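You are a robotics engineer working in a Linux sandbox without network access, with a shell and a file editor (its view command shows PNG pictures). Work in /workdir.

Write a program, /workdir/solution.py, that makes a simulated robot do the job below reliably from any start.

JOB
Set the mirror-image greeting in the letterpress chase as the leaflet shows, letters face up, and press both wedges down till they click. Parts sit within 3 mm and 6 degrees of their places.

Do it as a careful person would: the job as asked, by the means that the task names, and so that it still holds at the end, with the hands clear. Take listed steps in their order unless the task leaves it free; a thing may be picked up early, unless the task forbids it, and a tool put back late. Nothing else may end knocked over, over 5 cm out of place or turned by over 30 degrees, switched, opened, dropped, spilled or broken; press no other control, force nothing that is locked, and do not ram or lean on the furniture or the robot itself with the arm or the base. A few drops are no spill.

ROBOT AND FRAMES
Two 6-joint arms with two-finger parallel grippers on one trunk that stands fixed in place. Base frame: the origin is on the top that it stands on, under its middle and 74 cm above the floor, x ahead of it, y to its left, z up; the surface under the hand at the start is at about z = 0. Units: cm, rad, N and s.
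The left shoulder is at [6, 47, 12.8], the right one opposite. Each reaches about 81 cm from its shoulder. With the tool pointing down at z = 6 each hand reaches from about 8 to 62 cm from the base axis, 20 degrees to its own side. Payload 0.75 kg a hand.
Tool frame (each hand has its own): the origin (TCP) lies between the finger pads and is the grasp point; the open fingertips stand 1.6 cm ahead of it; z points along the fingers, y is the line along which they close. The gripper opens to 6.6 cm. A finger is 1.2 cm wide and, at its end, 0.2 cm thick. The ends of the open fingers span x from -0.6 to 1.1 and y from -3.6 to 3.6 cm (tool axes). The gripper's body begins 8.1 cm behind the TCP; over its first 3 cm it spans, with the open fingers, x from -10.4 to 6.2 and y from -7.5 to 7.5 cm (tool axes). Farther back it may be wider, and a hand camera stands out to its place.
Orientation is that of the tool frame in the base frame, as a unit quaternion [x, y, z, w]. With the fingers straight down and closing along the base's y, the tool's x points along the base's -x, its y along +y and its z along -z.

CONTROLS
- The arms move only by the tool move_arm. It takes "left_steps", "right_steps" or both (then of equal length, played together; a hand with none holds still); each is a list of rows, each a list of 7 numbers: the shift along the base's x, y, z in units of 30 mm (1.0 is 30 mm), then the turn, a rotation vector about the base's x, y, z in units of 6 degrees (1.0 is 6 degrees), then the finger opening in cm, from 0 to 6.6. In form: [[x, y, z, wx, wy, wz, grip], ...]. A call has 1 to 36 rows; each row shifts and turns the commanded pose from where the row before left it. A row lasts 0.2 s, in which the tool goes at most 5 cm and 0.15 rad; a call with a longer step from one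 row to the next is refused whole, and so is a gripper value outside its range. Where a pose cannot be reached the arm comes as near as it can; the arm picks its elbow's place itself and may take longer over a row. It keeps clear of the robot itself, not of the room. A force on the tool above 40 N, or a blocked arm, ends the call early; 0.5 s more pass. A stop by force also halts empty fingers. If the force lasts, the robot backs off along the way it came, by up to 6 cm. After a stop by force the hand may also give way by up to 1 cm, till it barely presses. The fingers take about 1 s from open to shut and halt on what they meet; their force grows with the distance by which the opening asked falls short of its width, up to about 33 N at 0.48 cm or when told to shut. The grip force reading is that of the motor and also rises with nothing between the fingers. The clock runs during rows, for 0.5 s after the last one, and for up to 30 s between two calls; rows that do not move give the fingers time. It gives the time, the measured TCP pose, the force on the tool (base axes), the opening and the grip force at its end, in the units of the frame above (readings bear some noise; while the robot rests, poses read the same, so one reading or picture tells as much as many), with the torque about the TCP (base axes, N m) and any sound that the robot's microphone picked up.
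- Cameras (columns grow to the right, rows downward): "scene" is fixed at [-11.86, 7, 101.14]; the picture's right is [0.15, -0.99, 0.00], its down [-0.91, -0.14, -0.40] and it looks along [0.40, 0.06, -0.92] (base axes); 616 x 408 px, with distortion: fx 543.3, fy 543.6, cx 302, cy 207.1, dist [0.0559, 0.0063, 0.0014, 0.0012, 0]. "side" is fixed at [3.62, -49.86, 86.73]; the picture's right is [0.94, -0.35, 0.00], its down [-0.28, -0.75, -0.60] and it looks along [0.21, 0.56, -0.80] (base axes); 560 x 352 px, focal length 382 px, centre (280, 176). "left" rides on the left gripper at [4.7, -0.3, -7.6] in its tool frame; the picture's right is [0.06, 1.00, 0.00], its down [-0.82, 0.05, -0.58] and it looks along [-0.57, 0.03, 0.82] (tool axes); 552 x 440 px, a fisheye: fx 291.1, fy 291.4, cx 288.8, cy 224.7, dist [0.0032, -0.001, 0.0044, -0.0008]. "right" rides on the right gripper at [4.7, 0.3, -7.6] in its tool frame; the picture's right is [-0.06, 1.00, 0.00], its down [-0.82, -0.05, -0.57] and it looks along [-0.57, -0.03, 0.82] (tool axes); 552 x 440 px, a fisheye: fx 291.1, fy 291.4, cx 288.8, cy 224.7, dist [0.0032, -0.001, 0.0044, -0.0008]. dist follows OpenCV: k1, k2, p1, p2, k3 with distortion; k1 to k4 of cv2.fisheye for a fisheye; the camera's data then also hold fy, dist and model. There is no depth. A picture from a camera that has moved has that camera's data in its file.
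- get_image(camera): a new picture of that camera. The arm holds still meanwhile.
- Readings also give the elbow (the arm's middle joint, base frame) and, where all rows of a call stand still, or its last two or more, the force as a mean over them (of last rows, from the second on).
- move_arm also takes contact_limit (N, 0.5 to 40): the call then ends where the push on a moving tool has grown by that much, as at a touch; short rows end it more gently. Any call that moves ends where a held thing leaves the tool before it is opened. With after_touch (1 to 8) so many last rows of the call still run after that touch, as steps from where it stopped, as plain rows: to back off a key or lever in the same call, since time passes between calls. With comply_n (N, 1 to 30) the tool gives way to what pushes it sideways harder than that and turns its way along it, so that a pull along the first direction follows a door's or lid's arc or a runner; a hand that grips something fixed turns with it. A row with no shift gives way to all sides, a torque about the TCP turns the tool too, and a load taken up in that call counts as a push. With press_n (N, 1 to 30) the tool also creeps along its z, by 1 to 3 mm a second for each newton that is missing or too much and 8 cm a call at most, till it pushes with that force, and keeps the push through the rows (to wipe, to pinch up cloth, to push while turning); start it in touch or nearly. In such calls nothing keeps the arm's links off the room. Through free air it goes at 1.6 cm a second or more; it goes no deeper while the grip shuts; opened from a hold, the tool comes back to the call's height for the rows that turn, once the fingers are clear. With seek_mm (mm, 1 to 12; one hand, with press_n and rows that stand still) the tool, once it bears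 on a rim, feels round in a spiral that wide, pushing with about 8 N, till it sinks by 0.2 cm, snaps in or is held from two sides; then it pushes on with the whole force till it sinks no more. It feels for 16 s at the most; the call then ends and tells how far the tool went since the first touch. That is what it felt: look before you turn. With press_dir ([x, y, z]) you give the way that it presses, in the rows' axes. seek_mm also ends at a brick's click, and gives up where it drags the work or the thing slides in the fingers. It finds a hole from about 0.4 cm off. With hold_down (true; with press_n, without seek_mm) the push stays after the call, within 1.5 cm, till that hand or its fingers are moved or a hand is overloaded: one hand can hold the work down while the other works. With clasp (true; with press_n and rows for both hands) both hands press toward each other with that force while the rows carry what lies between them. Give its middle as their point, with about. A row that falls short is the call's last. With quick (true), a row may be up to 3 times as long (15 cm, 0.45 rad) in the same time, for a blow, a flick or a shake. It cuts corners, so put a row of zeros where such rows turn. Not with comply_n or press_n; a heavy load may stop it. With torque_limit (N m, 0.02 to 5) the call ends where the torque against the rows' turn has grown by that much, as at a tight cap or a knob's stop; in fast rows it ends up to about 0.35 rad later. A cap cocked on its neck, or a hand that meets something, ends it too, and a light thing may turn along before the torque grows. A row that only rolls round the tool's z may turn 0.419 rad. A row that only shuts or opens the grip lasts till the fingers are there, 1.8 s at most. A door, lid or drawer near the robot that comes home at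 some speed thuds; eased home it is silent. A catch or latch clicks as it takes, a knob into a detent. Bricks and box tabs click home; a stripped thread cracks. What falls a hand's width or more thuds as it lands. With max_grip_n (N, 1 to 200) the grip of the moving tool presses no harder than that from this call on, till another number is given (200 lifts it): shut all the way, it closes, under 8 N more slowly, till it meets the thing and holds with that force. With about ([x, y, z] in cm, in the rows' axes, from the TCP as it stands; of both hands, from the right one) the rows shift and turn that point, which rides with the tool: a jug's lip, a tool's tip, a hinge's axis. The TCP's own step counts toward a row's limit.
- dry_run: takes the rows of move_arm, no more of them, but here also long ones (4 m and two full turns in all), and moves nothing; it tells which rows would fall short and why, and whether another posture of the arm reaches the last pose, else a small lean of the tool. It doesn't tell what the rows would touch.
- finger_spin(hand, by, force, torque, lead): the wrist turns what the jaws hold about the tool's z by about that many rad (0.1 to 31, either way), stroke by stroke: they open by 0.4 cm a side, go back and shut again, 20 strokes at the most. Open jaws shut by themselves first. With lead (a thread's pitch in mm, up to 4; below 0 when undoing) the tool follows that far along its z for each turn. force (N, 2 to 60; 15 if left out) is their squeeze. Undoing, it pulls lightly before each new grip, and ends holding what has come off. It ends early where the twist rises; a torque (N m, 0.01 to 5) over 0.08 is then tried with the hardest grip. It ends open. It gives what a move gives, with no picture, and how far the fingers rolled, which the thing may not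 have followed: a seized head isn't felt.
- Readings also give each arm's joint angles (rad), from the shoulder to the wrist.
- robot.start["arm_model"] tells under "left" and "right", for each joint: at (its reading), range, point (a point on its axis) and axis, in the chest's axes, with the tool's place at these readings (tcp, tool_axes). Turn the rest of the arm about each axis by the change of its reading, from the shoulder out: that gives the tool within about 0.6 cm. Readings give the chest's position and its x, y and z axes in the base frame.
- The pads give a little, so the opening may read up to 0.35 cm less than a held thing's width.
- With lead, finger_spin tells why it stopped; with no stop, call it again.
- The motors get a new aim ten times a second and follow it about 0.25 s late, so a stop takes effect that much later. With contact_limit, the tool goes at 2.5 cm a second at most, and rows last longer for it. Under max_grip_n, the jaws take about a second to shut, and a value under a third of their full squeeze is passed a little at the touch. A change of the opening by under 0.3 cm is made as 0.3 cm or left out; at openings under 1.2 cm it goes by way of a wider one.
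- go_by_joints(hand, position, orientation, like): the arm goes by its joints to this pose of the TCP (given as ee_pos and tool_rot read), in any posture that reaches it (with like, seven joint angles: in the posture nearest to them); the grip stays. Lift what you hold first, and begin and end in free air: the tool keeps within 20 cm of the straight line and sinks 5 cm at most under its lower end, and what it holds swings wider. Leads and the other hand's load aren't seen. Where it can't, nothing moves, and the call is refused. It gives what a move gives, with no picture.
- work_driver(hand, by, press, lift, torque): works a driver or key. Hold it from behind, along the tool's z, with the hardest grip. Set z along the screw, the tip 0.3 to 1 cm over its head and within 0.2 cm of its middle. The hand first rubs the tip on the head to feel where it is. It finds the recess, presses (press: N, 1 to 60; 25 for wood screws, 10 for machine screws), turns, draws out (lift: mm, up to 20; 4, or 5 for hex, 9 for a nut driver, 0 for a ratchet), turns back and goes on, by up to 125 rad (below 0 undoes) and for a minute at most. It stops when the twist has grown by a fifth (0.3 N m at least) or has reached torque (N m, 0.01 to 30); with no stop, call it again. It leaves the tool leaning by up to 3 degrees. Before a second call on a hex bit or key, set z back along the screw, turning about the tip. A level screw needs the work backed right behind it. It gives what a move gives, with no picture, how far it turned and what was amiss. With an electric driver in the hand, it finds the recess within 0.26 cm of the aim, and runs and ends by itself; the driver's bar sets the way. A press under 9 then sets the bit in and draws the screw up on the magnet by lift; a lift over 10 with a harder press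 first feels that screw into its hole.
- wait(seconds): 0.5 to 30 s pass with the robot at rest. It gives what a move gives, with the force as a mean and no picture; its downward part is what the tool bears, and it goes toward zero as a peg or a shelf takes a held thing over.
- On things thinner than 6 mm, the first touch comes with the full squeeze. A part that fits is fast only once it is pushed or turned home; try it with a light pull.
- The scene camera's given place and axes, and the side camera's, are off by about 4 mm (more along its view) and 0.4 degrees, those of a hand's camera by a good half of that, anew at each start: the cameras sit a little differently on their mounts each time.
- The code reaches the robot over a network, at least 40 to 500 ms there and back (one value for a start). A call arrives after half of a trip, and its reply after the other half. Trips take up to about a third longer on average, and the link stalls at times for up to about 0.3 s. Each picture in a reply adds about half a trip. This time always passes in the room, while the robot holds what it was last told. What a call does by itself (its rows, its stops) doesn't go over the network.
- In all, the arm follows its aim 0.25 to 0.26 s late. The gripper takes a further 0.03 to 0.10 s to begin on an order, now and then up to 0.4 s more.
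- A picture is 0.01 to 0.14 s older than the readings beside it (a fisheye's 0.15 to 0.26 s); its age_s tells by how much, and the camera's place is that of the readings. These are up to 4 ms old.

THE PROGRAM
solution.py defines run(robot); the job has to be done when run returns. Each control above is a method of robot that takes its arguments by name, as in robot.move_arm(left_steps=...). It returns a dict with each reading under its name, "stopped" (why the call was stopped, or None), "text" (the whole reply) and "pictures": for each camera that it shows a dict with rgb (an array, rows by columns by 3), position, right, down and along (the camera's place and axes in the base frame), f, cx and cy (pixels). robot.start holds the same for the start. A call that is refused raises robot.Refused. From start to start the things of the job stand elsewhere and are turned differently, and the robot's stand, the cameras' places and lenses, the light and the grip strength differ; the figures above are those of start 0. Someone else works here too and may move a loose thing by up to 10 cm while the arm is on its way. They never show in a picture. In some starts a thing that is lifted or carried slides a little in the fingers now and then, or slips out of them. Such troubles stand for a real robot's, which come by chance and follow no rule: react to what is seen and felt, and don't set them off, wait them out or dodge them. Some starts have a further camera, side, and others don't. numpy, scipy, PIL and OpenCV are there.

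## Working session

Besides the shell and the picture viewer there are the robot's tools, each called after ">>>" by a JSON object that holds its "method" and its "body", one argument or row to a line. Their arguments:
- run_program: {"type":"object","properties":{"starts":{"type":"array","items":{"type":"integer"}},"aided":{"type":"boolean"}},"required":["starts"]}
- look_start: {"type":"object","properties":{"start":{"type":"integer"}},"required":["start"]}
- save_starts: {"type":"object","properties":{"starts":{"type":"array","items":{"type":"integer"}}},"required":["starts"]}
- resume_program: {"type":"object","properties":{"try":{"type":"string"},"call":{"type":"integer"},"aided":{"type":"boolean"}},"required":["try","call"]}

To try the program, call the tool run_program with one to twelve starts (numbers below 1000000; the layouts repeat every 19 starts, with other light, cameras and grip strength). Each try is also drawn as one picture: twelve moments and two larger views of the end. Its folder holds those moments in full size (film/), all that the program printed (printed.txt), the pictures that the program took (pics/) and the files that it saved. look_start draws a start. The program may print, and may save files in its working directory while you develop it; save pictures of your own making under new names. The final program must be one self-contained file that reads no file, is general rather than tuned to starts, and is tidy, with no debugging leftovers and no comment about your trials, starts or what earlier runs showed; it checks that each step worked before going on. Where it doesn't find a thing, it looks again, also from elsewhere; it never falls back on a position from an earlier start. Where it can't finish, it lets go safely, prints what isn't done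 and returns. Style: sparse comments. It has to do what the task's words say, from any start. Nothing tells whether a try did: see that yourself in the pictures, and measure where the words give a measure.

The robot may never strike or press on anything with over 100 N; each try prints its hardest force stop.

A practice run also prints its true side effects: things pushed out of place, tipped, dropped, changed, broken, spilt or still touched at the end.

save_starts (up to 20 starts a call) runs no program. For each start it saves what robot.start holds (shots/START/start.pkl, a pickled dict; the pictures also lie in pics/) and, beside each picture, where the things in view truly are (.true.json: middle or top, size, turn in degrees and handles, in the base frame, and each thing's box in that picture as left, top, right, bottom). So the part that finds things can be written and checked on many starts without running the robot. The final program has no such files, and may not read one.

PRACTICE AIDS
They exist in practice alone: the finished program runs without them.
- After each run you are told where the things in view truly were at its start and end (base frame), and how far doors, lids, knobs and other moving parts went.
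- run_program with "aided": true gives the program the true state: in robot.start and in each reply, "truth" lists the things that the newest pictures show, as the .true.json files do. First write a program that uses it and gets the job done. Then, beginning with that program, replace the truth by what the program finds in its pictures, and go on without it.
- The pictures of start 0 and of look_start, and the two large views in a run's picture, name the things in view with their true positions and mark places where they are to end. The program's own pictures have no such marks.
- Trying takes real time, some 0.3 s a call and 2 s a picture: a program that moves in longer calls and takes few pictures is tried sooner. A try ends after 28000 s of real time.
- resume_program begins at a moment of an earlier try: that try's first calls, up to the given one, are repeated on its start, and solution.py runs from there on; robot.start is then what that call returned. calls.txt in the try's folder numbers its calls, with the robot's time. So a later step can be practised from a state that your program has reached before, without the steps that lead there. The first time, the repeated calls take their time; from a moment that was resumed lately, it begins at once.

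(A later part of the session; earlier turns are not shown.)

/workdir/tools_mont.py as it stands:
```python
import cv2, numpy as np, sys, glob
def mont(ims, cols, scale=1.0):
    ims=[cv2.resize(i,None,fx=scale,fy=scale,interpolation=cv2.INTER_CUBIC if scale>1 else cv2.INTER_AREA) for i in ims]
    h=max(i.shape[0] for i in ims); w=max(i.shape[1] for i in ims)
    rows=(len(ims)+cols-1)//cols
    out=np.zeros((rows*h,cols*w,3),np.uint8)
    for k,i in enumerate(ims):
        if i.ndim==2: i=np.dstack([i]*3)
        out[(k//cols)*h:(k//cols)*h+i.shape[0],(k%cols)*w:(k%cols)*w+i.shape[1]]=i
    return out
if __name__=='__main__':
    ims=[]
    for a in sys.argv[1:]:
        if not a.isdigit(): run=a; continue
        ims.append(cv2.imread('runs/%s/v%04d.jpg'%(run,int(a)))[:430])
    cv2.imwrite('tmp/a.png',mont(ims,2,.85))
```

View /workdir/runs/009_start4/film.png

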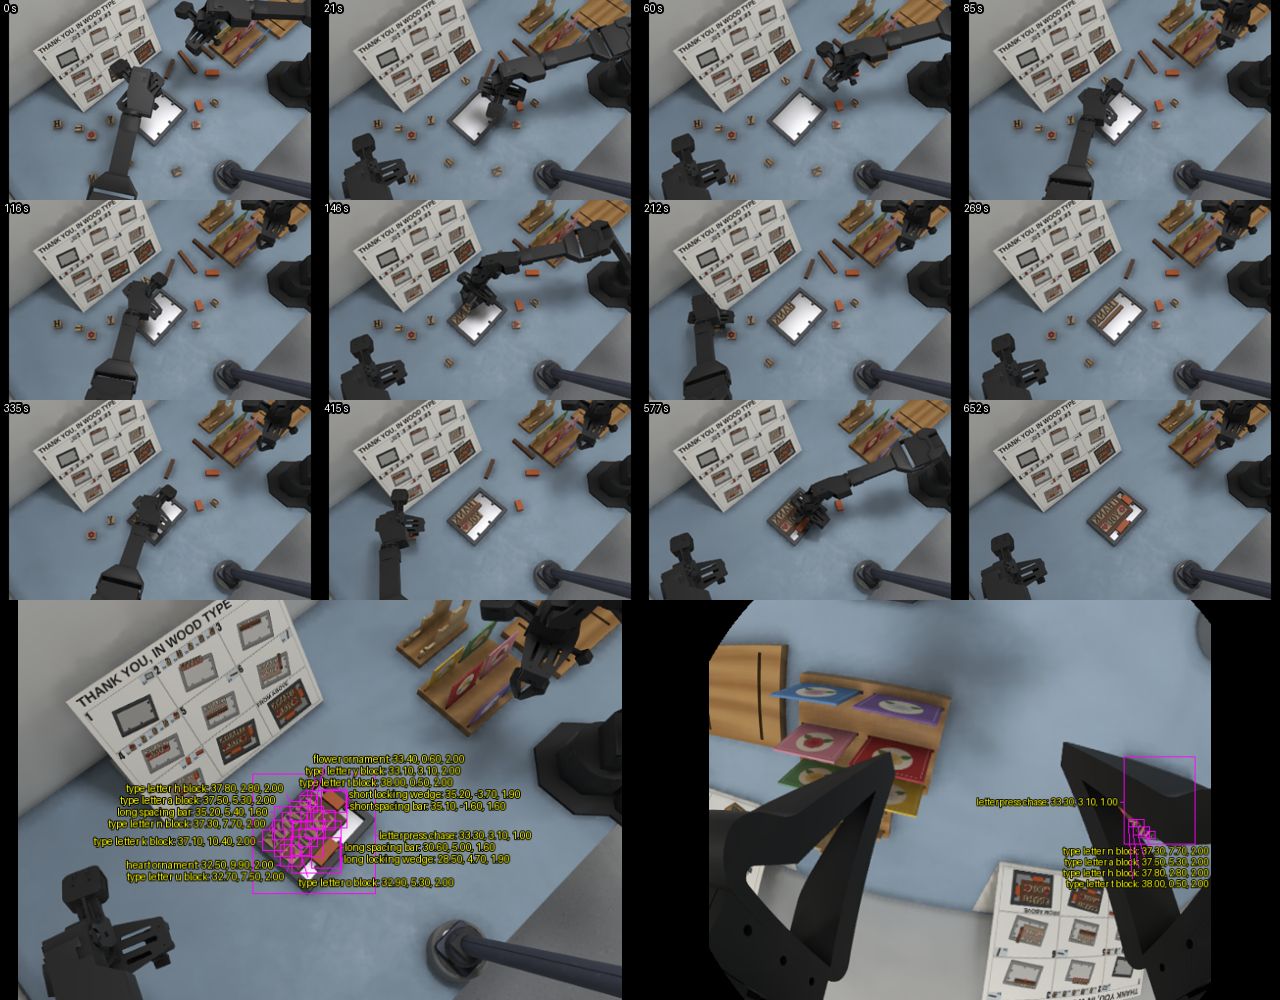

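```bash
cd /workdir && for s in 4 0; do echo == $s; awk '/INSERT .* w1/{p=1} p' runs/009_start$s/log.txt | grep -v '^left_\|^right_\|^chest\|joints allow\|^hardest\|^stops\|^truth' | awk '/PICK/{k=1} /INSERT/{k=0} !k' | cut -c1-230; done
```

```text
== 4
#442 t565 INSERT right w1 (-2.0 -4.6 0.8)
  #443 go r (28.7 5.0 6.5) miss(-0.16 -0.26 -0.33) (-0.0 -0.2 0.2) w2.29 F(-5 -9 -0)
  #444 look r ch:134/0.87 w1:22/0.95 w1 est(-0.02 -0.33 4.28) y0.3 t0.1 true(-0.07 -0.21 4.30) y0 t0 tip-in-part(-0.15 0.00 1.07) lean16.1
  #445 go r (28.8 5.0 4.6) miss(0.06 0.22 -0.12) (-0.4 -0.1 0.4) w2.29 F(0 1 4)
  #446 go r (28.8 5.0 4.6) miss(0.07 0.12 -0.25) (-0.3 0.2 -0.1) w2.29 F(9 16 -1)
  #447 look r ch:100/0.82 w1:21/0.90 w1 est(0.11 0.25 2.47) y-0.1 t0.3 true(0.08 0.28 2.50) y-1 t1 tip-in-part(-0.15 0.00 1.06) lean16.2
  #448 go r (28.8 5.0 4.4) miss(-0.04 -0.06 -0.16) (-0.2 0.2 0.0) w2.29 F(10 15 -2)
  #449 look r ch:105/0.80 w1:22/0.95 w1 est(-0.02 0.06 2.36) y0.0 t0.2 true(-0.04 0.09 2.30) y0 t0 tip-in-part(-0.15 0.00 1.05) lean16.2
  #450 go r (28.8 5.0 2.4) miss(-0.10 -0.01 0.18) (0.5 -0.3 -0.0) w2.29 F(4 6 8)
  #451 look r ch:89/0.79 w1:19/0.79 w1 est(-0.02 0.06 0.65) y-0.0 t0.6 true(-0.04 0.09 0.70) y0 t0 tip-in-part(-0.15 0.00 1.06) lean16.2
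  #452 go r (28.8 5.0 2.4) miss(-0.11 -0.07 0.18) (-0.1 -0.1 -0.1) w2.29 F(-7 -12 1)
  #453 look r ch:89/0.76 w1:19/0.79 w1 est(-0.07 0.07 0.68) y-0.0 t0.3 true(-0.06 0.07 0.70) y1 t0 tip-in-part(-0.15 0.00 1.06) lean16.2
#454 t579 RELEASE right
  #455 grip 3.5 -> 3.48 f0
  #456 go r (28.7 5.1 6.5) miss(0.04 0.12 -0.21) (-0.2 -0.0 -0.3) w3.48 F(1 3 -6)
  #457 look r ch:159/0.87 w1:29/0.41 w1 est(-0.08 -0.08 0.71) y0.0 t0.0 true(0.03 -0.04 0.10) y0 t0
#457 t582 FIND 1
  plans [(0.5, 'r', 'in'), (0.5, 'r', 'in'), (0.6, 'r', 'in')]
#468 t594 INSERT right w2 (6.9 1.2 0.8)
  #469 go r (35.5 -3.4 6.5) miss(-0.12 0.09 0.08) (-0.3 0.1 -0.1) w2.29 F(-8 -13 -2)
  #470 look r ch:38/0.66 b3:17/0.65 w2:27/0.74 w2 est(-0.12 0.18 4.40) y-0.1 t0.4 true(-0.24 0.30 4.50) y0 t0 tip-in-part(0.04 0.01 1.38) lean8.1
  #471 go r (35.4 -3.4 4.9) miss(0.15 -0.20 -0.38) (-0.2 0.2 0.3) w2.29 F(2 4 2)
  #472 go r (35.4 -3.4 4.9) miss(0.14 -0.16 -0.37) (0.1 0.3 0.1) w2.29 F(-2 -2 -4)
  #473 go r (35.4 -3.4 4.9) miss(0.05 0.01 -0.07) (0.2 -0.0 0.1) w2.29 F(-2 -4 -4)
  #474 look r ch:41/0.63 w2:26/0.65 w2 est(0.03 0.02 2.65) y0.1 t0.2 true(-0.05 0.18 2.70) y1 t0 tip-in-part(0.05 0.00 1.36) lean8.2
  #475 look r ch:41/0.63 w2:26/0.65 w2 est(0.01 0.02 2.68) y0.1 t0.1 true(-0.05 0.18 2.70) y1 t0 tip-in-part(0.05 0.00 1.36) lean8.2
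  #476 go r (35.5 -3.4 2.7) miss(0.01 -0.04 0.35) (0.5 -0.2 0.4) w2.29 F(1 1 4)
  #477 go r (35.5 -3.4 2.7) miss(0.07 -0.07 0.05) (0.2 -0.0 0.0) w2.29 F(-7 -10 1)
  #478 look r ch:39/0.64 b2:13/0.54 w2:21/0.52 w2 est(0.07 -0.03 0.55) y0.1 t0.2 true(0.04 0.08 0.60) y1 t0 tip-in-part(0.05 0.00 1.36) lean8.2
  #479 go r (35.4 -3.4 2.7) miss(0.04 0.01 0.08) (0.1 -0.0 -0.1) w2.29 F(-7 -11 -0)
  #480 look r ch:37/0.68 b2:16/0.50 w2:24/0.58 w2 est(0.05 0.01 0.57) y-0.0 t0.3 true(-0.05 0.18 0.60) y1 t0 tip-in-part(0.05 0.00 1.35) lean8.0
#481 t606 RELEASE right
  #482 grip 3.5 -> 3.48 f0
  #483 go r (35.5 -3.4 6.5) miss(0.01 0.08 -0.21) (-0.1 0.0 -0.7) w3.48 F(1 2 -6)
  #484 look r ch:57/0.81 w2:27/0.59 w2 est(0.05 -0.12 0.27) y-1.0 t1.1 true(0.04 0.08 0.10) y-1 t0
#484 t609 PRESS w1
  #485 go r (28.7 4.7 6.5) miss(0.10 0.22 0.15) (-0.0 -0.4 -0.1) w0.00 F(-7 -14 -2)
  #486 look r ch:56/0.82 w1:24/0.46 w1 est(0.24 -0.07 0.71) y-0.7 t0.0 true(0.03 -0.04 0.10) y0 t0
  #487 go r (28.7 4.7 4.1) miss(-0.15 -0.03 0.01) (-0.0 0.1 0.3) w0.00 F(0 1 3)
  #488 go r (28.7 4.7 4.1) miss(-0.04 -0.06 -0.21) (-0.2 0.1 0.1) w0.00 F(7 15 -2)
  #489 look r ch:45/0.76 w1:16/0.38 w1 est(0.24 -0.07 0.71) y-0.7 t0.0 true(0.03 -0.04 0.10) y0 t0
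press 5 time_s: 619.6
  #491 look r ch:28/0.64 w1:18/0.33 w1 est(0.24 -0.07 0.71) y-0.7 t0.0 true(-0.07 -0.03 0.10) y0 t0
press 15 time_s: 622.8
  #493 look r ch:29/0.62 w1:16/0.12 w1 est(0.24 -0.07 0.71) y-0.7 t0.0 true(-0.06 0.07 0.10) y1 t1
   #494 move_arm says: heard: snap
press 28 time_s: 626.0
heard: snap
  #495 look r ch:30/0.63 w1:17/0.06 w1 est(0.24 -0.07 0.71) y-0.7 t0.0 true(0.03 -0.04 0.00) y2 t1
  #497 go r (29.0 5.4 6.5) miss(0.15 0.04 -0.34) (0.0 0.3 -0.1) w0.00 F(1 1 -6)
  #498 look r ch:57/0.79 w1:23/0.35 w1 est(0.24 -0.07 0.71) y-0.7 t0.0 true(0.03 -0.04 0.00) y2 t1
#498 t629 PRESS w2
  #499 go r (35.3 -3.6 6.5) miss(0.32 0.39 -0.09) (0.1 0.3 -0.3) w0.00 F(2 2 -7)
  #500 look r ch:120/0.60 w2:16/0.81 w2 est(0.12 0.01 0.16) y-0.9 t0.4 true(0.04 0.08 0.10) y-1 t0
  #501 go r (35.3 -3.6 3.7) miss(-0.13 -0.02 0.06) (0.1 -0.1 0.3) w0.00 F(-3 -4 3)
  #502 look r ch:108/0.56 b3:26/0.58 w2:15/0.60 w2 est(0.10 0.01 0.14) y-1.0 t0.2 true(0.04 0.08 0.10) y-1 t0
press 5 time_s: 636.0
  #504 look r ch:74/0.81 w2:14/0.57 w2 est(0.17 0.02 0.14) y-1.1 t0.2 true(-0.05 0.18 0.10) y-1 t0
   #505 move_arm says: heard: snap
press 15 time_s: 639.3
heard: snap
  #506 look r ch:73/0.81 w2:14/0.57 w2 est(0.15 -0.01 0.04) y-1.1 t0.5 true(0.04 0.08 0.00) y-1 t0
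press 28 time_s: 642.2
  #508 look r ch:73/0.82 w2:14/0.64 w2 est(0.16 -0.01 0.02) y-1.2 t0.7 true(0.04 0.08 0.00) y-1 t0
  #510 go r (35.3 -3.4 6.5) miss(0.16 -0.13 -0.00) (-0.0 -0.3 0.0) w0.00 F(1 1 -6)
  #511 look r ch:123/0.66 w2:16/0.81 w2 est(0.15 -0.01 0.02) y-1.2 t0.6 true(0.06 -0.05 0.00) y-2 t0
#511 t645 INSPECT (33.5 3.2 -0.0)
  #512 go r (29.6 -3.9 12.0) miss(-0.11 -0.23 0.18) (0.2 -0.2 0.4) w6.60 F(8 12 1)
  #513 look r ch:183/0.79 w1:20/0.35 w2:12/0.67 w2 est(0.14 -0.04 -0.00) y-1.1 t0.6 true(0.06 -0.05 0.00) y-2 t0
#513 t647 PARK left
  #514 go l (31.0 40.0 19.0) miss(-0.11 0.04 -0.15) (0.2 0.5 -0.1) w6.58 F(1 0 3)
#514 t649 PARK right
  #515 go r (23.0 -33.0 25.0) miss(0.43 0.06 0.46) (0.7 -1.0 -0.1) w6.60 F(1 2 -5)
END K est(-0.03 -0.03 0.00) y0.1 t0.0 true(-0.01 0.13 0.00) y0 t0
END N est(0.05 -0.01 0.00) y-0.1 t0.0 true(0.10 0.05 0.00) y0 t0
END A est(0.05 0.02 0.00) y-0.2 t0.0 true(0.09 -0.00 0.00) y0 t0
END H est(0.06 -0.01 0.00) y0.2 t0.0 true(0.11 0.03 0.00) y0 t0
END T est(0.07 0.00 -0.00) y0.2 t0.0 true(0.11 -0.01 0.00) y0 t0
END he est(0.01 0.00 0.00) y0.1 t0.0 true(0.00 0.11 0.00) y0 t0
END U est(-0.02 -0.01 0.00) y-0.3 t0.0 true(-0.07 0.05 0.00) y0 t0
END O est(-0.02 -0.00 -0.00) y-0.0 t0.0 true(-0.04 0.02 0.00) y0 t0
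END Y est(0.01 0.00 -0.00) y-0.2 t0.0 true(-0.01 -0.01 0.00) y0 t0
END fl est(0.03 -0.02 0.00) y0.0 t0.0 true(-0.04 0.03 0.00) y0 t0
END b1 est(0.03 -0.08 0.00) y-0.0 t0.0 true(0.02 0.02 0.00) y0 t0
END b2 est(0.09 -0.01 0.00) y-0.1 t0.0 true(-0.06 0.00 0.00) y0 t0
END b3 est(0.07 -0.06 0.00) y0.2 t0.0 true(0.07 -0.01 0.00) y0 t0
END w1 est(0.24 -0.07 0.71) y-0.7 t0.0 true(-0.05 -0.01 0.00) y1 t1
END w2 est(0.14 -0.04 -0.00) y-1.1 t0.6 true(0.06 -0.05 0.00) y-2 t0
== 0
#485 t636 INSERT right w1 (-2.0 -4.6 0.8)
  #486 go r (28.4 -0.2 6.5) miss(0.21 0.22 -0.57) (-0.3 0.3 0.2) w2.27 F(-6 -14 -2)
  #487 look r ch:67/0.82 b3:28/0.11 w1:25/0.76 w1 est(1.75 0.21 3.67) y0.9 t0.5 true(1.52 0.24 3.40) y1 t0 tip-in-part(0.29 0.03 1.45) lean7.8
  #488 go r (28.6 1.3 5.0) miss(-0.12 -0.05 0.10) (0.2 -0.0 0.4) w2.27 F(-6 -14 -1)
  #489 look r ch:61/0.89 H:37/0.65 b2:13/0.62 w1:27/0.81 w1 est(-0.20 0.03 2.79) y0.3 t0.2 true(-0.37 -0.03 2.60) y1 t1 tip-in-part(0.29 0.04 1.46) lean7.8
  #490 go r (28.6 1.4 4.8) miss(-0.10 -0.06 0.29) (0.1 0.0 -0.2) w2.27 F(3 8 2)
  #491 go r (28.6 1.4 4.8) miss(0.03 -0.03 0.11) (-0.1 -0.1 -0.1) w2.27 F(4 8 2)
  #492 look r ch:60/0.90 w1:26/0.85 w1 est(-0.10 0.07 2.58) y0.0 t0.2 true(-0.27 0.08 2.30) y0 t1 tip-in-part(0.28 0.04 1.46) lean8.0
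  #493 go r (28.6 1.3 2.8) miss(0.08 0.01 0.51) (-0.1 -0.2 -0.3) w2.27 F(-0 -2 13)
  #494 go r (28.6 1.3 2.8) miss(0.13 0.02 0.39) (-0.2 -0.1 -0.2) w2.27 F(-3 -4 15)
  #495 go r (28.6 1.3 2.8) miss(0.17 0.04 0.14) (-0.2 0.5 -0.1) w2.27 F(-4 -10 18)
  #496 look r ch:55/0.82 H:37/0.57 Y:24/0.62 w1:26/0.46 w1 est(0.10 0.12 0.61) y-0.1 t0.3 true(-0.18 0.09 0.00) y0 t12 tip-in-part(0.28 0.04 1.46) lean8.0
  #497 go r (28.6 1.3 2.8) miss(0.17 0.05 0.13) (-0.0 0.2 -0.2) w2.27 F(-0 -3 15)
  #498 look r ch:55/0.82 H:37/0.57 Y:24/0.58 b2:20/0.60 w1:27/0.41 w1 est(0.09 0.12 0.61) y-0.1 t0.1 true(-0.18 0.09 0.00) y0 t12 tip-in-part(0.28 0.04 1.46) lean8.0
#499 t653 RELEASE right
  #500 grip 3.5 -> 3.49 f0
  #501 go r (28.7 1.5 6.5) miss(-0.05 0.07 -1.19) (0.0 0.0 -0.1) w3.49 F(1 1 -6)
  #502 look r ch:77/0.88 w1:33/0.58 w1 est(-0.57 0.06 0.63) y0.7 t0.0 true(-0.47 0.06 0.00) y0 t14
#502 t656 FIND 1
  plans [(0.2, 'r', 'in'), (0.3, 'r', 'in'), (0.4, 'r', 'in')]
#513 t670 INSERT right w2 (6.9 1.2 0.8)
  #514 go r (33.5 -8.4 6.5) miss(-0.12 -0.10 0.14) (0.1 -0.1 -0.3) w2.27 F(1 0 -6)
  #515 look r ch:58/0.69 w2:25/0.84 w2 est(-0.13 -0.01 4.39) y-0.3 t0.3 true(-0.08 -0.03 4.50) y0 t0 tip-in-part(0.01 -0.00 1.42) lean0.3
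  #516 go r (33.5 -8.4 4.9) miss(-0.11 -0.04 0.21) (0.2 -0.1 -0.3) w2.27 F(1 1 4)
  #517 look r ch:49/0.67 w2:24/0.58 w2 est(-0.10 -0.02 2.90) y-0.2 t0.4 true(-0.08 -0.03 3.00) y0 t0 tip-in-part(0.02 -0.01 1.39) lean0.2
  #518 go r (33.5 -8.4 4.7) miss(-0.03 0.03 0.02) (0.3 0.2 0.4) w2.27 F(-0 0 3)
  #519 look r ch:50/0.68 w2:23/0.61 w2 est(-0.01 0.02 2.50) y0.5 t0.3 true(0.02 -0.02 2.50) y0 t1 tip-in-part(0.02 -0.01 1.37) lean0.3
  #520 go r (33.5 -8.4 2.7) miss(0.05 -0.09 -0.02) (0.1 0.1 0.5) w2.27 F(1 2 4)
  #521 look r ch:52/0.71 b3:21/0.62 w2:24/0.58 w2 est(0.09 -0.11 0.47) y0.4 t0.1 true(0.13 -0.11 0.50) y0 t0 tip-in-part(0.03 -0.00 1.35) lean0.3
  #522 go r (33.5 -8.4 2.7) miss(0.07 -0.03 -0.04) (0.1 -0.0 -0.0) w2.27 F(-2 -3 -2)
  #523 look r ch:52/0.71 w2:25/0.72 w2 est(0.06 -0.09 0.46) y0.1 t0.2 true(0.13 -0.11 0.50) y0 t0 tip-in-part(0.03 -0.00 1.34) lean0.3
#524 t683 RELEASE right
  #525 grip 3.5 -> 3.49 f0
  #526 go r (33.4 -8.5 6.5) miss(0.05 -0.02 -0.17) (-0.1 0.2 -0.2) w3.49 F(1 0 -7)
  #527 look r ch:74/0.80 w2:22/0.91 w2 est(0.03 -0.04 0.20) y0.8 t0.7 true(0.12 -0.01 0.10) y1 t0
#527 t686 PRESS w1
  #528 go r (28.7 1.5 6.5) miss(0.22 0.12 0.15) (-0.1 0.3 0.1) w0.00 F(-8 -14 -2)
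  #529 look r ch:72/0.81 w1:20/0.60 w1 est(-0.57 0.05 0.63) y0.0 t0.0 true(-0.47 0.06 0.00) y0 t14
  #530 go r (28.7 1.5 4.0) miss(-0.07 -0.09 -0.15) (0.1 0.0 -0.1) w0.00 F(-0 -2 2)
  #531 look r ch:55/0.87 H:37/0.62 w1:19/0.58 w1 est(-0.59 0.05 0.63) y0.2 t0.0 true(-0.47 0.06 0.00) y0 t14
press 5 time_s: 695.6
  #533 look r ch:48/0.73 H:37/0.57 w1:15/0.27 w1 est(-0.59 0.05 0.63) y0.2 t0.0 true(-0.57 0.05 -0.10) y-1 t13
press 15 time_s: 699.1
  #535 look r ch:48/0.81 H:37/0.57 w1:21/0.52 w1 est(-0.59 0.05 0.63) y0.2 t0.0 true(-0.58 0.15 -0.10) y-2 t15
press 28 time_s: 702.5
  #537 look r ch:47/0.85 H:36/0.56 w1:20/0.35 w1 est(-0.59 0.05 0.63) y0.2 t0.0 true(-0.78 0.14 -0.10) y-4 t23
  #539 go r (29.2 2.0 6.5) miss(-0.12 -0.04 -0.18) (-0.4 0.5 -0.2) w0.00 F(-1 2 -6)
  #540 look r ch:58/0.88 w1:19/0.05 w1 est(-0.59 0.05 0.63) y0.2 t0.0 true(-0.78 0.14 0.00) y-3 t20
#540 t706 PRESS w2
  #541 go r (33.5 -8.5 6.5) miss(0.05 -0.11 0.09) (0.3 -0.4 -0.1) w0.00 F(10 13 -2)
  #542 look r ch:120/0.66 w2:14/0.79 w2 est(0.07 0.01 0.15) y1.3 t0.4 true(0.12 -0.01 0.10) y1 t0
  #543 go r (33.5 -8.5 3.6) miss(-0.02 -0.07 0.19) (-0.0 -0.1 -0.1) w0.00 F(2 1 4)
  #544 look r ch:106/0.65 w2:16/0.75 w2 est(0.07 0.01 0.14) y1.3 t0.4 true(0.12 -0.01 0.10) y1 t0
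press 5 time_s: 713.9
  #546 look r ch:103/0.63 w2:16/0.62 w2 est(0.06 0.02 0.13) y1.3 t0.3 true(0.02 -0.02 0.10) y1 t0
   #547 move_arm says: heard: snap
press 15 time_s: 717.1
heard: snap
  #548 look r ch:102/0.59 w2:15/0.87 w2 est(0.09 -0.00 0.02) y1.0 t0.1 true(0.12 -0.01 0.00) y1 t1
press 28 time_s: 720.3
  #550 look r ch:101/0.60 w2:15/0.80 w2 est(0.10 0.01 0.00) y0.9 t0.4 true(0.12 -0.01 0.00) y1 t1
  #552 go r (33.4 -8.5 6.5) miss(0.05 0.00 -0.23) (-0.2 0.2 -0.1) w0.00 F(1 1 -6)
  #553 look r ch:116/0.64 w2:15/0.87 w2 est(0.11 0.01 0.01) y0.8 t0.5 true(0.12 -0.01 0.00) y1 t0
#553 t723 INSPECT (33.0 -1.4 -0.0)
  #554 go r (30.9 -4.8 12.0) miss(-0.14 -0.17 -0.04) (0.3 -0.1 0.5) w6.59 F(-6 -9 -2)
  #555 look r ch:172/0.93 w1:31/0.55 w2:26/1.00 w2 est(0.08 0.01 -0.02) y0.9 t0.5 true(0.12 -0.01 0.00) y1 t0
#555 t726 PARK left
  #556 go l (31.0 40.0 19.0) miss(0.00 -0.05 -0.25) (0.1 0.7 0.2) w6.59 F(-1 0 1)
#556 t728 PARK right
  #557 go r (23.0 -33.0 25.0) miss(0.32 -0.06 0.71) (0.6 -1.0 0.0) w6.59 F(6 6 5)
END K est(-0.05 0.02 0.00) y-0.1 t0.0 true(0.04 0.01 0.00) y0 t0
END N est(-0.00 0.01 0.00) y0.2 t0.0 true(0.06 -0.06 0.00) y0 t0
END A est(-0.01 0.02 0.00) y0.0 t0.0 true(0.05 -0.05 0.00) y0 t0
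END H est(0.00 0.01 0.00) y-0.1 t0.0 true(0.06 -0.03 0.00) y0 t0
END T est(-0.01 0.01 0.00) y0.7 t0.0 true(0.06 -0.03 0.00) y0 t0
END he est(-0.02 -0.01 0.00) y0.0 t0.0 true(0.04 -0.00 0.00) y0 t0
END U est(-0.02 0.00 0.00) y-0.2 t0.0 true(0.07 0.01 0.00) y0 t0
END O est(-0.02 -0.00 0.00) y-0.3 t0.0 true(0.10 0.01 0.00) y0 t0
END Y est(0.01 0.00 -0.00) y-0.5 t0.0 true(0.03 -0.01 0.00) y0 t0
END fl est(-0.01 -0.00 0.00) y0.1 t0.0 true(0.09 0.02 0.00) y0 t0
END b1 est(-0.00 -0.04 0.00) y-0.1 t0.0 true(0.02 0.02 0.00) y0 t0
END b2 est(0.01 0.01 -0.00) y0.1 t0.0 true(0.12 0.01 0.00) y0 t0
END b3 est(0.06 -0.06 -0.00) y0.2 t0.0 true(0.12 -0.08 0.00) y0 t0
END w1 est(-0.59 0.05 0.63) y0.2 t0.0 true(-0.78 0.14 0.00) y-3 t20
END w2 est(0.08 0.01 -0.02) y0.9 t0.5 true(0.12 -0.01 0.00) y1 t0
```

```bash
cd /workdir && for s in 12 17; do echo == $s; awk '/INSERT .* w1/{p=1} p' runs/009_start$s/log.txt | grep  'look.*w[12] est\|heard\|^press\|INSERT\|RELEASE\|PRESS' | sed 's/tip-in-part//' | cut -c1-170; done; python tools_mont.py 009_start0 484 492 496 527 009_start4 451 457
```

```text
== 12
#450 t662 INSERT right w1 (-2.0 -4.6 0.8)
  #452 look r ch:55/0.82 w1:28/0.75 w1 est(-0.19 0.42 3.86) y-1.1 t0.6 true(-0.21 0.41 3.90) y-1 t1 (0.10 0.00 1.37) lean8.4
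  #455 look r ch:58/0.90 b2:12/0.58 w1:28/0.64 w1 est(-0.08 -0.19 2.57) y0.5 t0.2 true(-0.07 -0.21 2.60) y1 t0 (0.11 0.00 1.35) lean8.4
  #457 look r ch:58/0.88 b2:15/0.33 w1:27/0.67 w1 est(-0.03 -0.06 2.64) y0.2 t0.3 true(-0.05 -0.01 2.70) y0 t0 (0.12 -0.00 1.34) lean8.4
  #460 look r ch:43/0.74 b2:18/0.50 w1:24/0.67 w1 est(-0.12 -0.05 0.55) y-0.2 t0.5 true(-0.15 0.00 0.50) y0 t0 (0.12 -0.00 1.34) lean8.5
  #462 look r ch:41/0.78 b2:18/0.56 w1:26/0.65 w1 est(-0.10 -0.06 0.50) y-0.1 t0.1 true(-0.15 0.00 0.50) y0 t0 (0.12 -0.00 1.33) lean8.5
#463 t680 RELEASE right
  #466 look r ch:76/0.92 b2:21/0.62 w1:22/1.00 w1 est(0.06 -0.09 0.22) y-0.3 t0.9 true(-0.06 -0.11 0.10) y0 t0
#479 t701 INSERT right w2 (6.9 1.2 0.8)
  #481 look r ch:49/0.71 b2:30/0.43 w1:24/0.12 w2:25/0.80 w2 est(-0.31 -0.09 4.36) y0.1 t0.1 true(-0.25 -0.11 4.40) y0 t0 (-0.04 -0.00 1.14) lean0.2
  #483 look r ch:46/0.67 b2:23/0.35 w2:25/0.60 w2 est(-0.01 0.09 2.88) y-0.3 t0.5 true(0.07 0.05 2.90) y-1 t1 (-0.05 0.00 1.12) lean0.3
  #485 look r ch:46/0.67 b2:23/0.57 b3:14/0.64 w2:27/0.59 w2 est(0.04 0.03 2.55) y-0.3 t0.0 true(0.06 -0.05 2.50) y0 t0 (-0.05 0.00 1.11) lean0.3
  #487 look r ch:40/0.62 b2:23/0.57 b3:17/0.65 w2:30/0.50 w2 est(0.03 0.08 0.57) y-0.1 t0.1 true(0.07 0.05 0.60) y0 t0 (-0.05 0.00 1.11) lean0.3
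  #489 look r ch:42/0.60 b2:18/0.44 w2:30/0.50 w2 est(0.03 0.03 0.53) y0.2 t0.1 true(0.06 -0.05 0.50) y0 t0 (-0.05 0.00 1.11) lean0.3
#490 t718 RELEASE right
  #493 look r ch:65/0.77 b2:34/0.00 b3:27/0.48 w2:28/0.46 w2 est(0.01 -0.03 0.58) y-0.3 t1.4 true(0.06 -0.05 0.10) y-1 t0
#493 t722 PRESS w1
  #495 look r ch:54/0.89 w1:17/0.94 w1 est(0.06 -0.08 0.22) y-0.2 t0.9 true(-0.06 -0.11 0.10) y0 t0
  #497 look r ch:44/0.84 w1:19/0.74 w1 est(0.08 -0.08 0.22) y-0.0 t0.9 true(-0.06 -0.11 0.10) y0 t0
press 5 time_s: 733.3
  #499 look r ch:42/0.83 w1:16/0.69 w1 est(0.04 -0.06 0.12) y0.2 t1.0 true(-0.05 -0.01 0.10) y0 t0
   #500 move_arm says: heard: snap
press 15 time_s: 736.8
heard: snap
  #501 look r ch:36/0.83 w1:18/0.67 w1 est(0.06 -0.07 0.10) y0.4 t0.5 true(-0.06 -0.11 0.00) y0 t0
press 28 time_s: 740.3
  #503 look r ch:36/0.81 w1:19/0.63 w1 est(0.03 -0.05 0.16) y0.3 t1.3 true(-0.06 -0.11 0.00) y0 t0
  #506 look r ch:55/0.89 w1:17/1.00 w1 est(0.02 -0.06 0.14) y0.4 t1.1 true(-0.06 -0.11 0.00) y0 t0
#506 t744 PRESS w2
  #508 look r ch:119/0.76 w2:15/0.73 w2 est(0.12 0.02 0.16) y-0.6 t1.1 true(0.06 -0.05 0.10) y-1 t0
  #511 look r ch:107/0.59 b3:26/0.58 w2:17/0.76 w2 est(0.13 0.01 0.15) y-0.7 t1.1 true(0.06 -0.05 0.10) y-1 t0
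press 5 time_s: 753.8
  #513 look r ch:104/0.57 b3:23/0.48 w2:15/0.87 w2 est(0.11 0.03 0.12) y-0.9 t1.6 true(0.06 -0.05 0.10) y-1 t0
   #514 move_arm says: heard: snap
press 15 time_s: 757.6
heard: snap
  #515 look r ch:103/0.57 w2:15/0.73 w2 est(0.14 0.01 -0.01) y-1.0 t1.7 true(0.06 -0.05 0.00) y-1 t1
press 28 time_s: 761.1
  #517 look r ch:104/0.57 b3:21/0.57 w2:15/0.80 w2 est(0.14 0.01 -0.03) y-1.1 t2.0 true(0.06 -0.05 0.00) y-1 t1
  #520 look r ch:119/0.71 w2:16/0.94 w2 est(0.14 0.02 -0.02) y-1.1 t1.8 true(0.06 -0.05 0.00) y-1 t0
  #522 look r ch:176/0.86 w2:23/1.00 w2 est(0.12 0.02 -0.04) y-0.8 t1.7 true(0.06 -0.05 0.00) y-1 t0
== 17
#433 t589 INSERT right w1 (-2.0 -4.6 0.8)
  #435 look r ch:59/0.69 A:31/0.48 w1:29/0.72 w1 est(1.22 0.15 4.19) y1.1 t0.7 true(0.04 0.20 4.20) y1 t1 (0.07 -0.00 1.33) lean16.1
  #437 look r ch:54/0.61 H:43/0.56 b2:12/0.33 w1:22/0.64 w1 est(0.14 0.03 2.64) y-0.0 t0.4 true(-1.06 0.10 2.60) y0 t0 (0.06 -0.00 1.32) lean16.2
  #439 look r ch:82/0.04 b2:12/0.42 w1:29/0.72 w1 est(0.10 0.06 2.55) y-0.0 t0.4 true(-1.06 0.10 2.50) y0 t0 (0.06 -0.00 1.31) lean16.2
  #443 look r ch:41/0.34 w1:26/0.65 w1 est(-0.13 0.09 1.03) y-0.0 t1.2 true(-1.26 0.10 1.00) y0 t2 (0.06 -0.00 1.30) lean15.5
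  #447 look r ch:42/0.36 w1:26/0.65 w1 est(-0.15 0.10 1.03) y0.1 t1.0 true(-1.26 0.10 1.00) y0 t1 (0.06 -0.00 1.29) lean15.3
#448 t608 RELEASE right
  #451 look r ch:117/0.01 H:34/0.59 b2:16/0.56 w1:32/0.53 w1 est(-0.25 0.08 1.07) y0.0 t0.0 true(-1.06 0.00 -0.10) y0 t16
#462 t628 INSERT right w2 (6.9 1.2 0.8)
  #464 look r ch:50/0.64 b2:19/0.21 b3:18/0.33 w2:24/0.71 w2 est(-1.00 -0.33 4.48) y-1.2 t0.1 true(-1.00 0.27 4.50) y-1 t0 (-0.07 0.01 1.39) lean8.4
  #467 look r ch:41/0.37 b3:27/0.07 w2:23/0.65 w2 est(-0.07 -0.21 2.67) y1.1 t0.3 true(-0.10 0.48 2.70) y0 t1 (-0.06 0.01 1.37) lean8.2
  #469 look r ch:40/0.03 fl:21/0.19 w2:23/0.65 w2 est(-0.07 0.15 2.54) y-0.6 t0.1 true(0.00 0.77 2.60) y-1 t0 (-0.05 0.01 1.37) lean8.4
  #473 look r ch:37/0.62 b3:12/0.17 w2:23/0.57 w2 est(0.01 0.73 1.01) y-0.3 t0.7 true(0.00 0.67 1.10) y0 t1 (-0.05 0.01 1.35) lean8.1
  #477 look r ch:38/0.63 b2:13/0.00 w2:21/0.48 w2 est(-0.03 0.67 0.93) y-0.5 t1.2 true(0.00 0.67 0.90) y-1 t3 (-0.05 0.01 1.35) lean8.1
#478 t648 RELEASE right
  #481 look r ch:45/0.71 U:24/0.62 b3:13/0.31 w2:29/0.48 w2 est(-0.05 0.64 0.94) y-0.6 t0.0 true(0.10 0.38 -0.10) y-1 t18
#481 t652 PRESS w1
  #485 look l ch:93/0.75 w1:10/0.00 w1 est(-0.21 0.12 1.07) y-0.4 t0.0 true(-1.06 0.00 -0.10) y0 t16
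  #488 look l ch:77/0.70 w1:9/0.00 w1 est(-0.22 0.13 1.07) y-0.6 t0.0 true(-1.06 0.00 -0.10) y0 t16
press 5 time_s: 668.0
  #490 look l ch:55/0.76 w1:19/0.16 w1 est(-0.22 0.13 1.07) y-0.6 t0.0 true(-1.06 0.00 -0.10) y0 t16
press 15 time_s: 671.4
  #492 look l ch:54/0.78 w1:20/0.45 w1 est(-0.22 0.13 1.07) y-0.6 t0.0 true(-1.06 0.00 -0.10) y0 t16
press 28 time_s: 674.8
  #494 look l ch:51/0.80 w1:22/0.23 w1 est(-0.22 0.13 1.07) y-0.6 t0.0 true(-0.96 0.00 -0.10) y0 t15
  #497 look l ch:65/0.82 w1:11/0.09 w1 est(-0.22 0.13 1.07) y-0.7 t0.0 true(-0.96 0.00 0.00) y0 t15
#497 t678 PRESS w2
  #499 look l ch:102/0.93 H:26/0.58 w2:30/0.40 w2 est(-0.05 0.64 0.94) y-0.6 t0.0 true(0.10 0.38 -0.10) y-1 t18
  #501 look l ch:98/0.95 w2:23/0.17 w2 est(-0.05 0.64 0.94) y-0.6 t0.0 true(0.10 0.38 -0.10) y-1 t18
press 5 time_s: 685.9
  #503 look l ch:90/0.96 w2:22/0.09 w2 est(-0.05 0.64 0.94) y-0.6 t0.0 true(0.10 0.38 -0.10) y-1 t18
press 15 time_s: 689.3
  #505 look l ch:89/0.97 w2:20/0.15 w2 est(-0.05 0.64 0.94) y-0.6 t0.0 true(0.10 0.38 -0.10) y-1 t18
press 28 time_s: 692.6
  #507 look l ch:90/0.97 w2:21/0.19 w2 est(-0.05 0.64 0.94) y-0.6 t0.0 true(0.10 0.38 -0.10) y-1 t18
  #510 look l ch:106/0.92 w2:28/0.32 w2 est(-0.05 0.64 0.94) y-0.6 t0.0 true(0.10 0.38 -0.10) y-2 t18
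  #512 look l ch:147/0.94 w2:28/0.57 w2 est(-0.20 0.20 0.94) y-2.5 t0.0 true(0.10 0.38 -0.10) y-2 t18[ WARN:0@0.009] global loadsave.cpp:275 findDecoder imread_('runs/009_start0/v0484.jpg'): can't open/read file: check file path/integrity
Traceback (most recent call last):
  File "/workdir/tools_mont.py", line 15, in <module>
    ims.append(cv2.imread('runs/%s/v%04d.jpg'%(run,int(a)))[:430])
               ~~~~~~~~~~~~~~~~~~~~~~~~~~~~~~~~~~~~~~~~~~~~^^^^^^
TypeError: 'NoneType' object is not subscriptable
```

View /workdir/tmp/a.png

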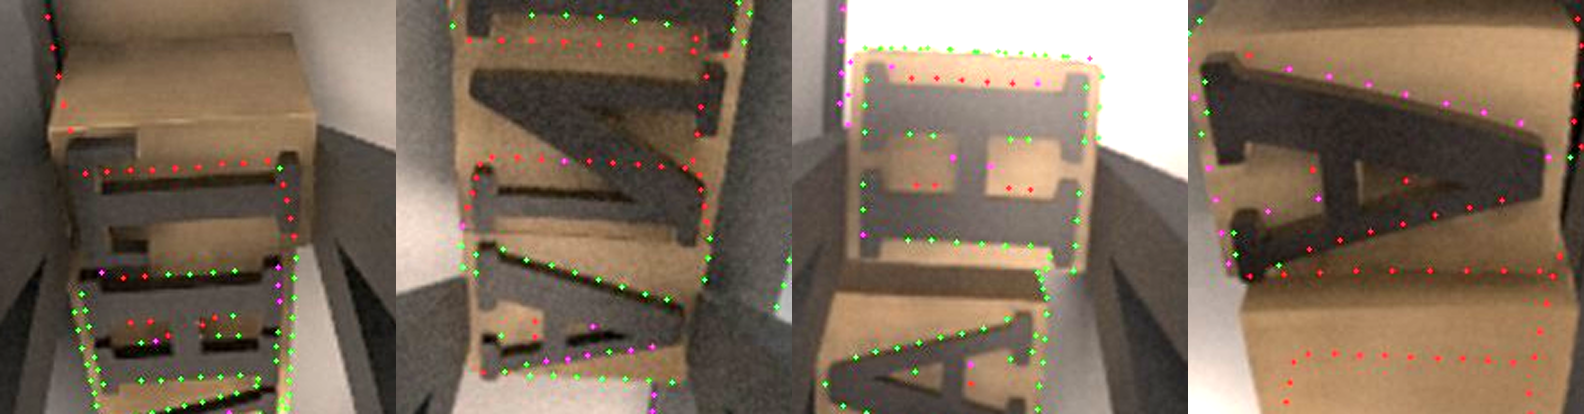

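```bash
cd /workdir && python tools_mont.py 009_start0 487 492 009_start17 435 439 009_start4 451 457
```

```text
(no output)
```

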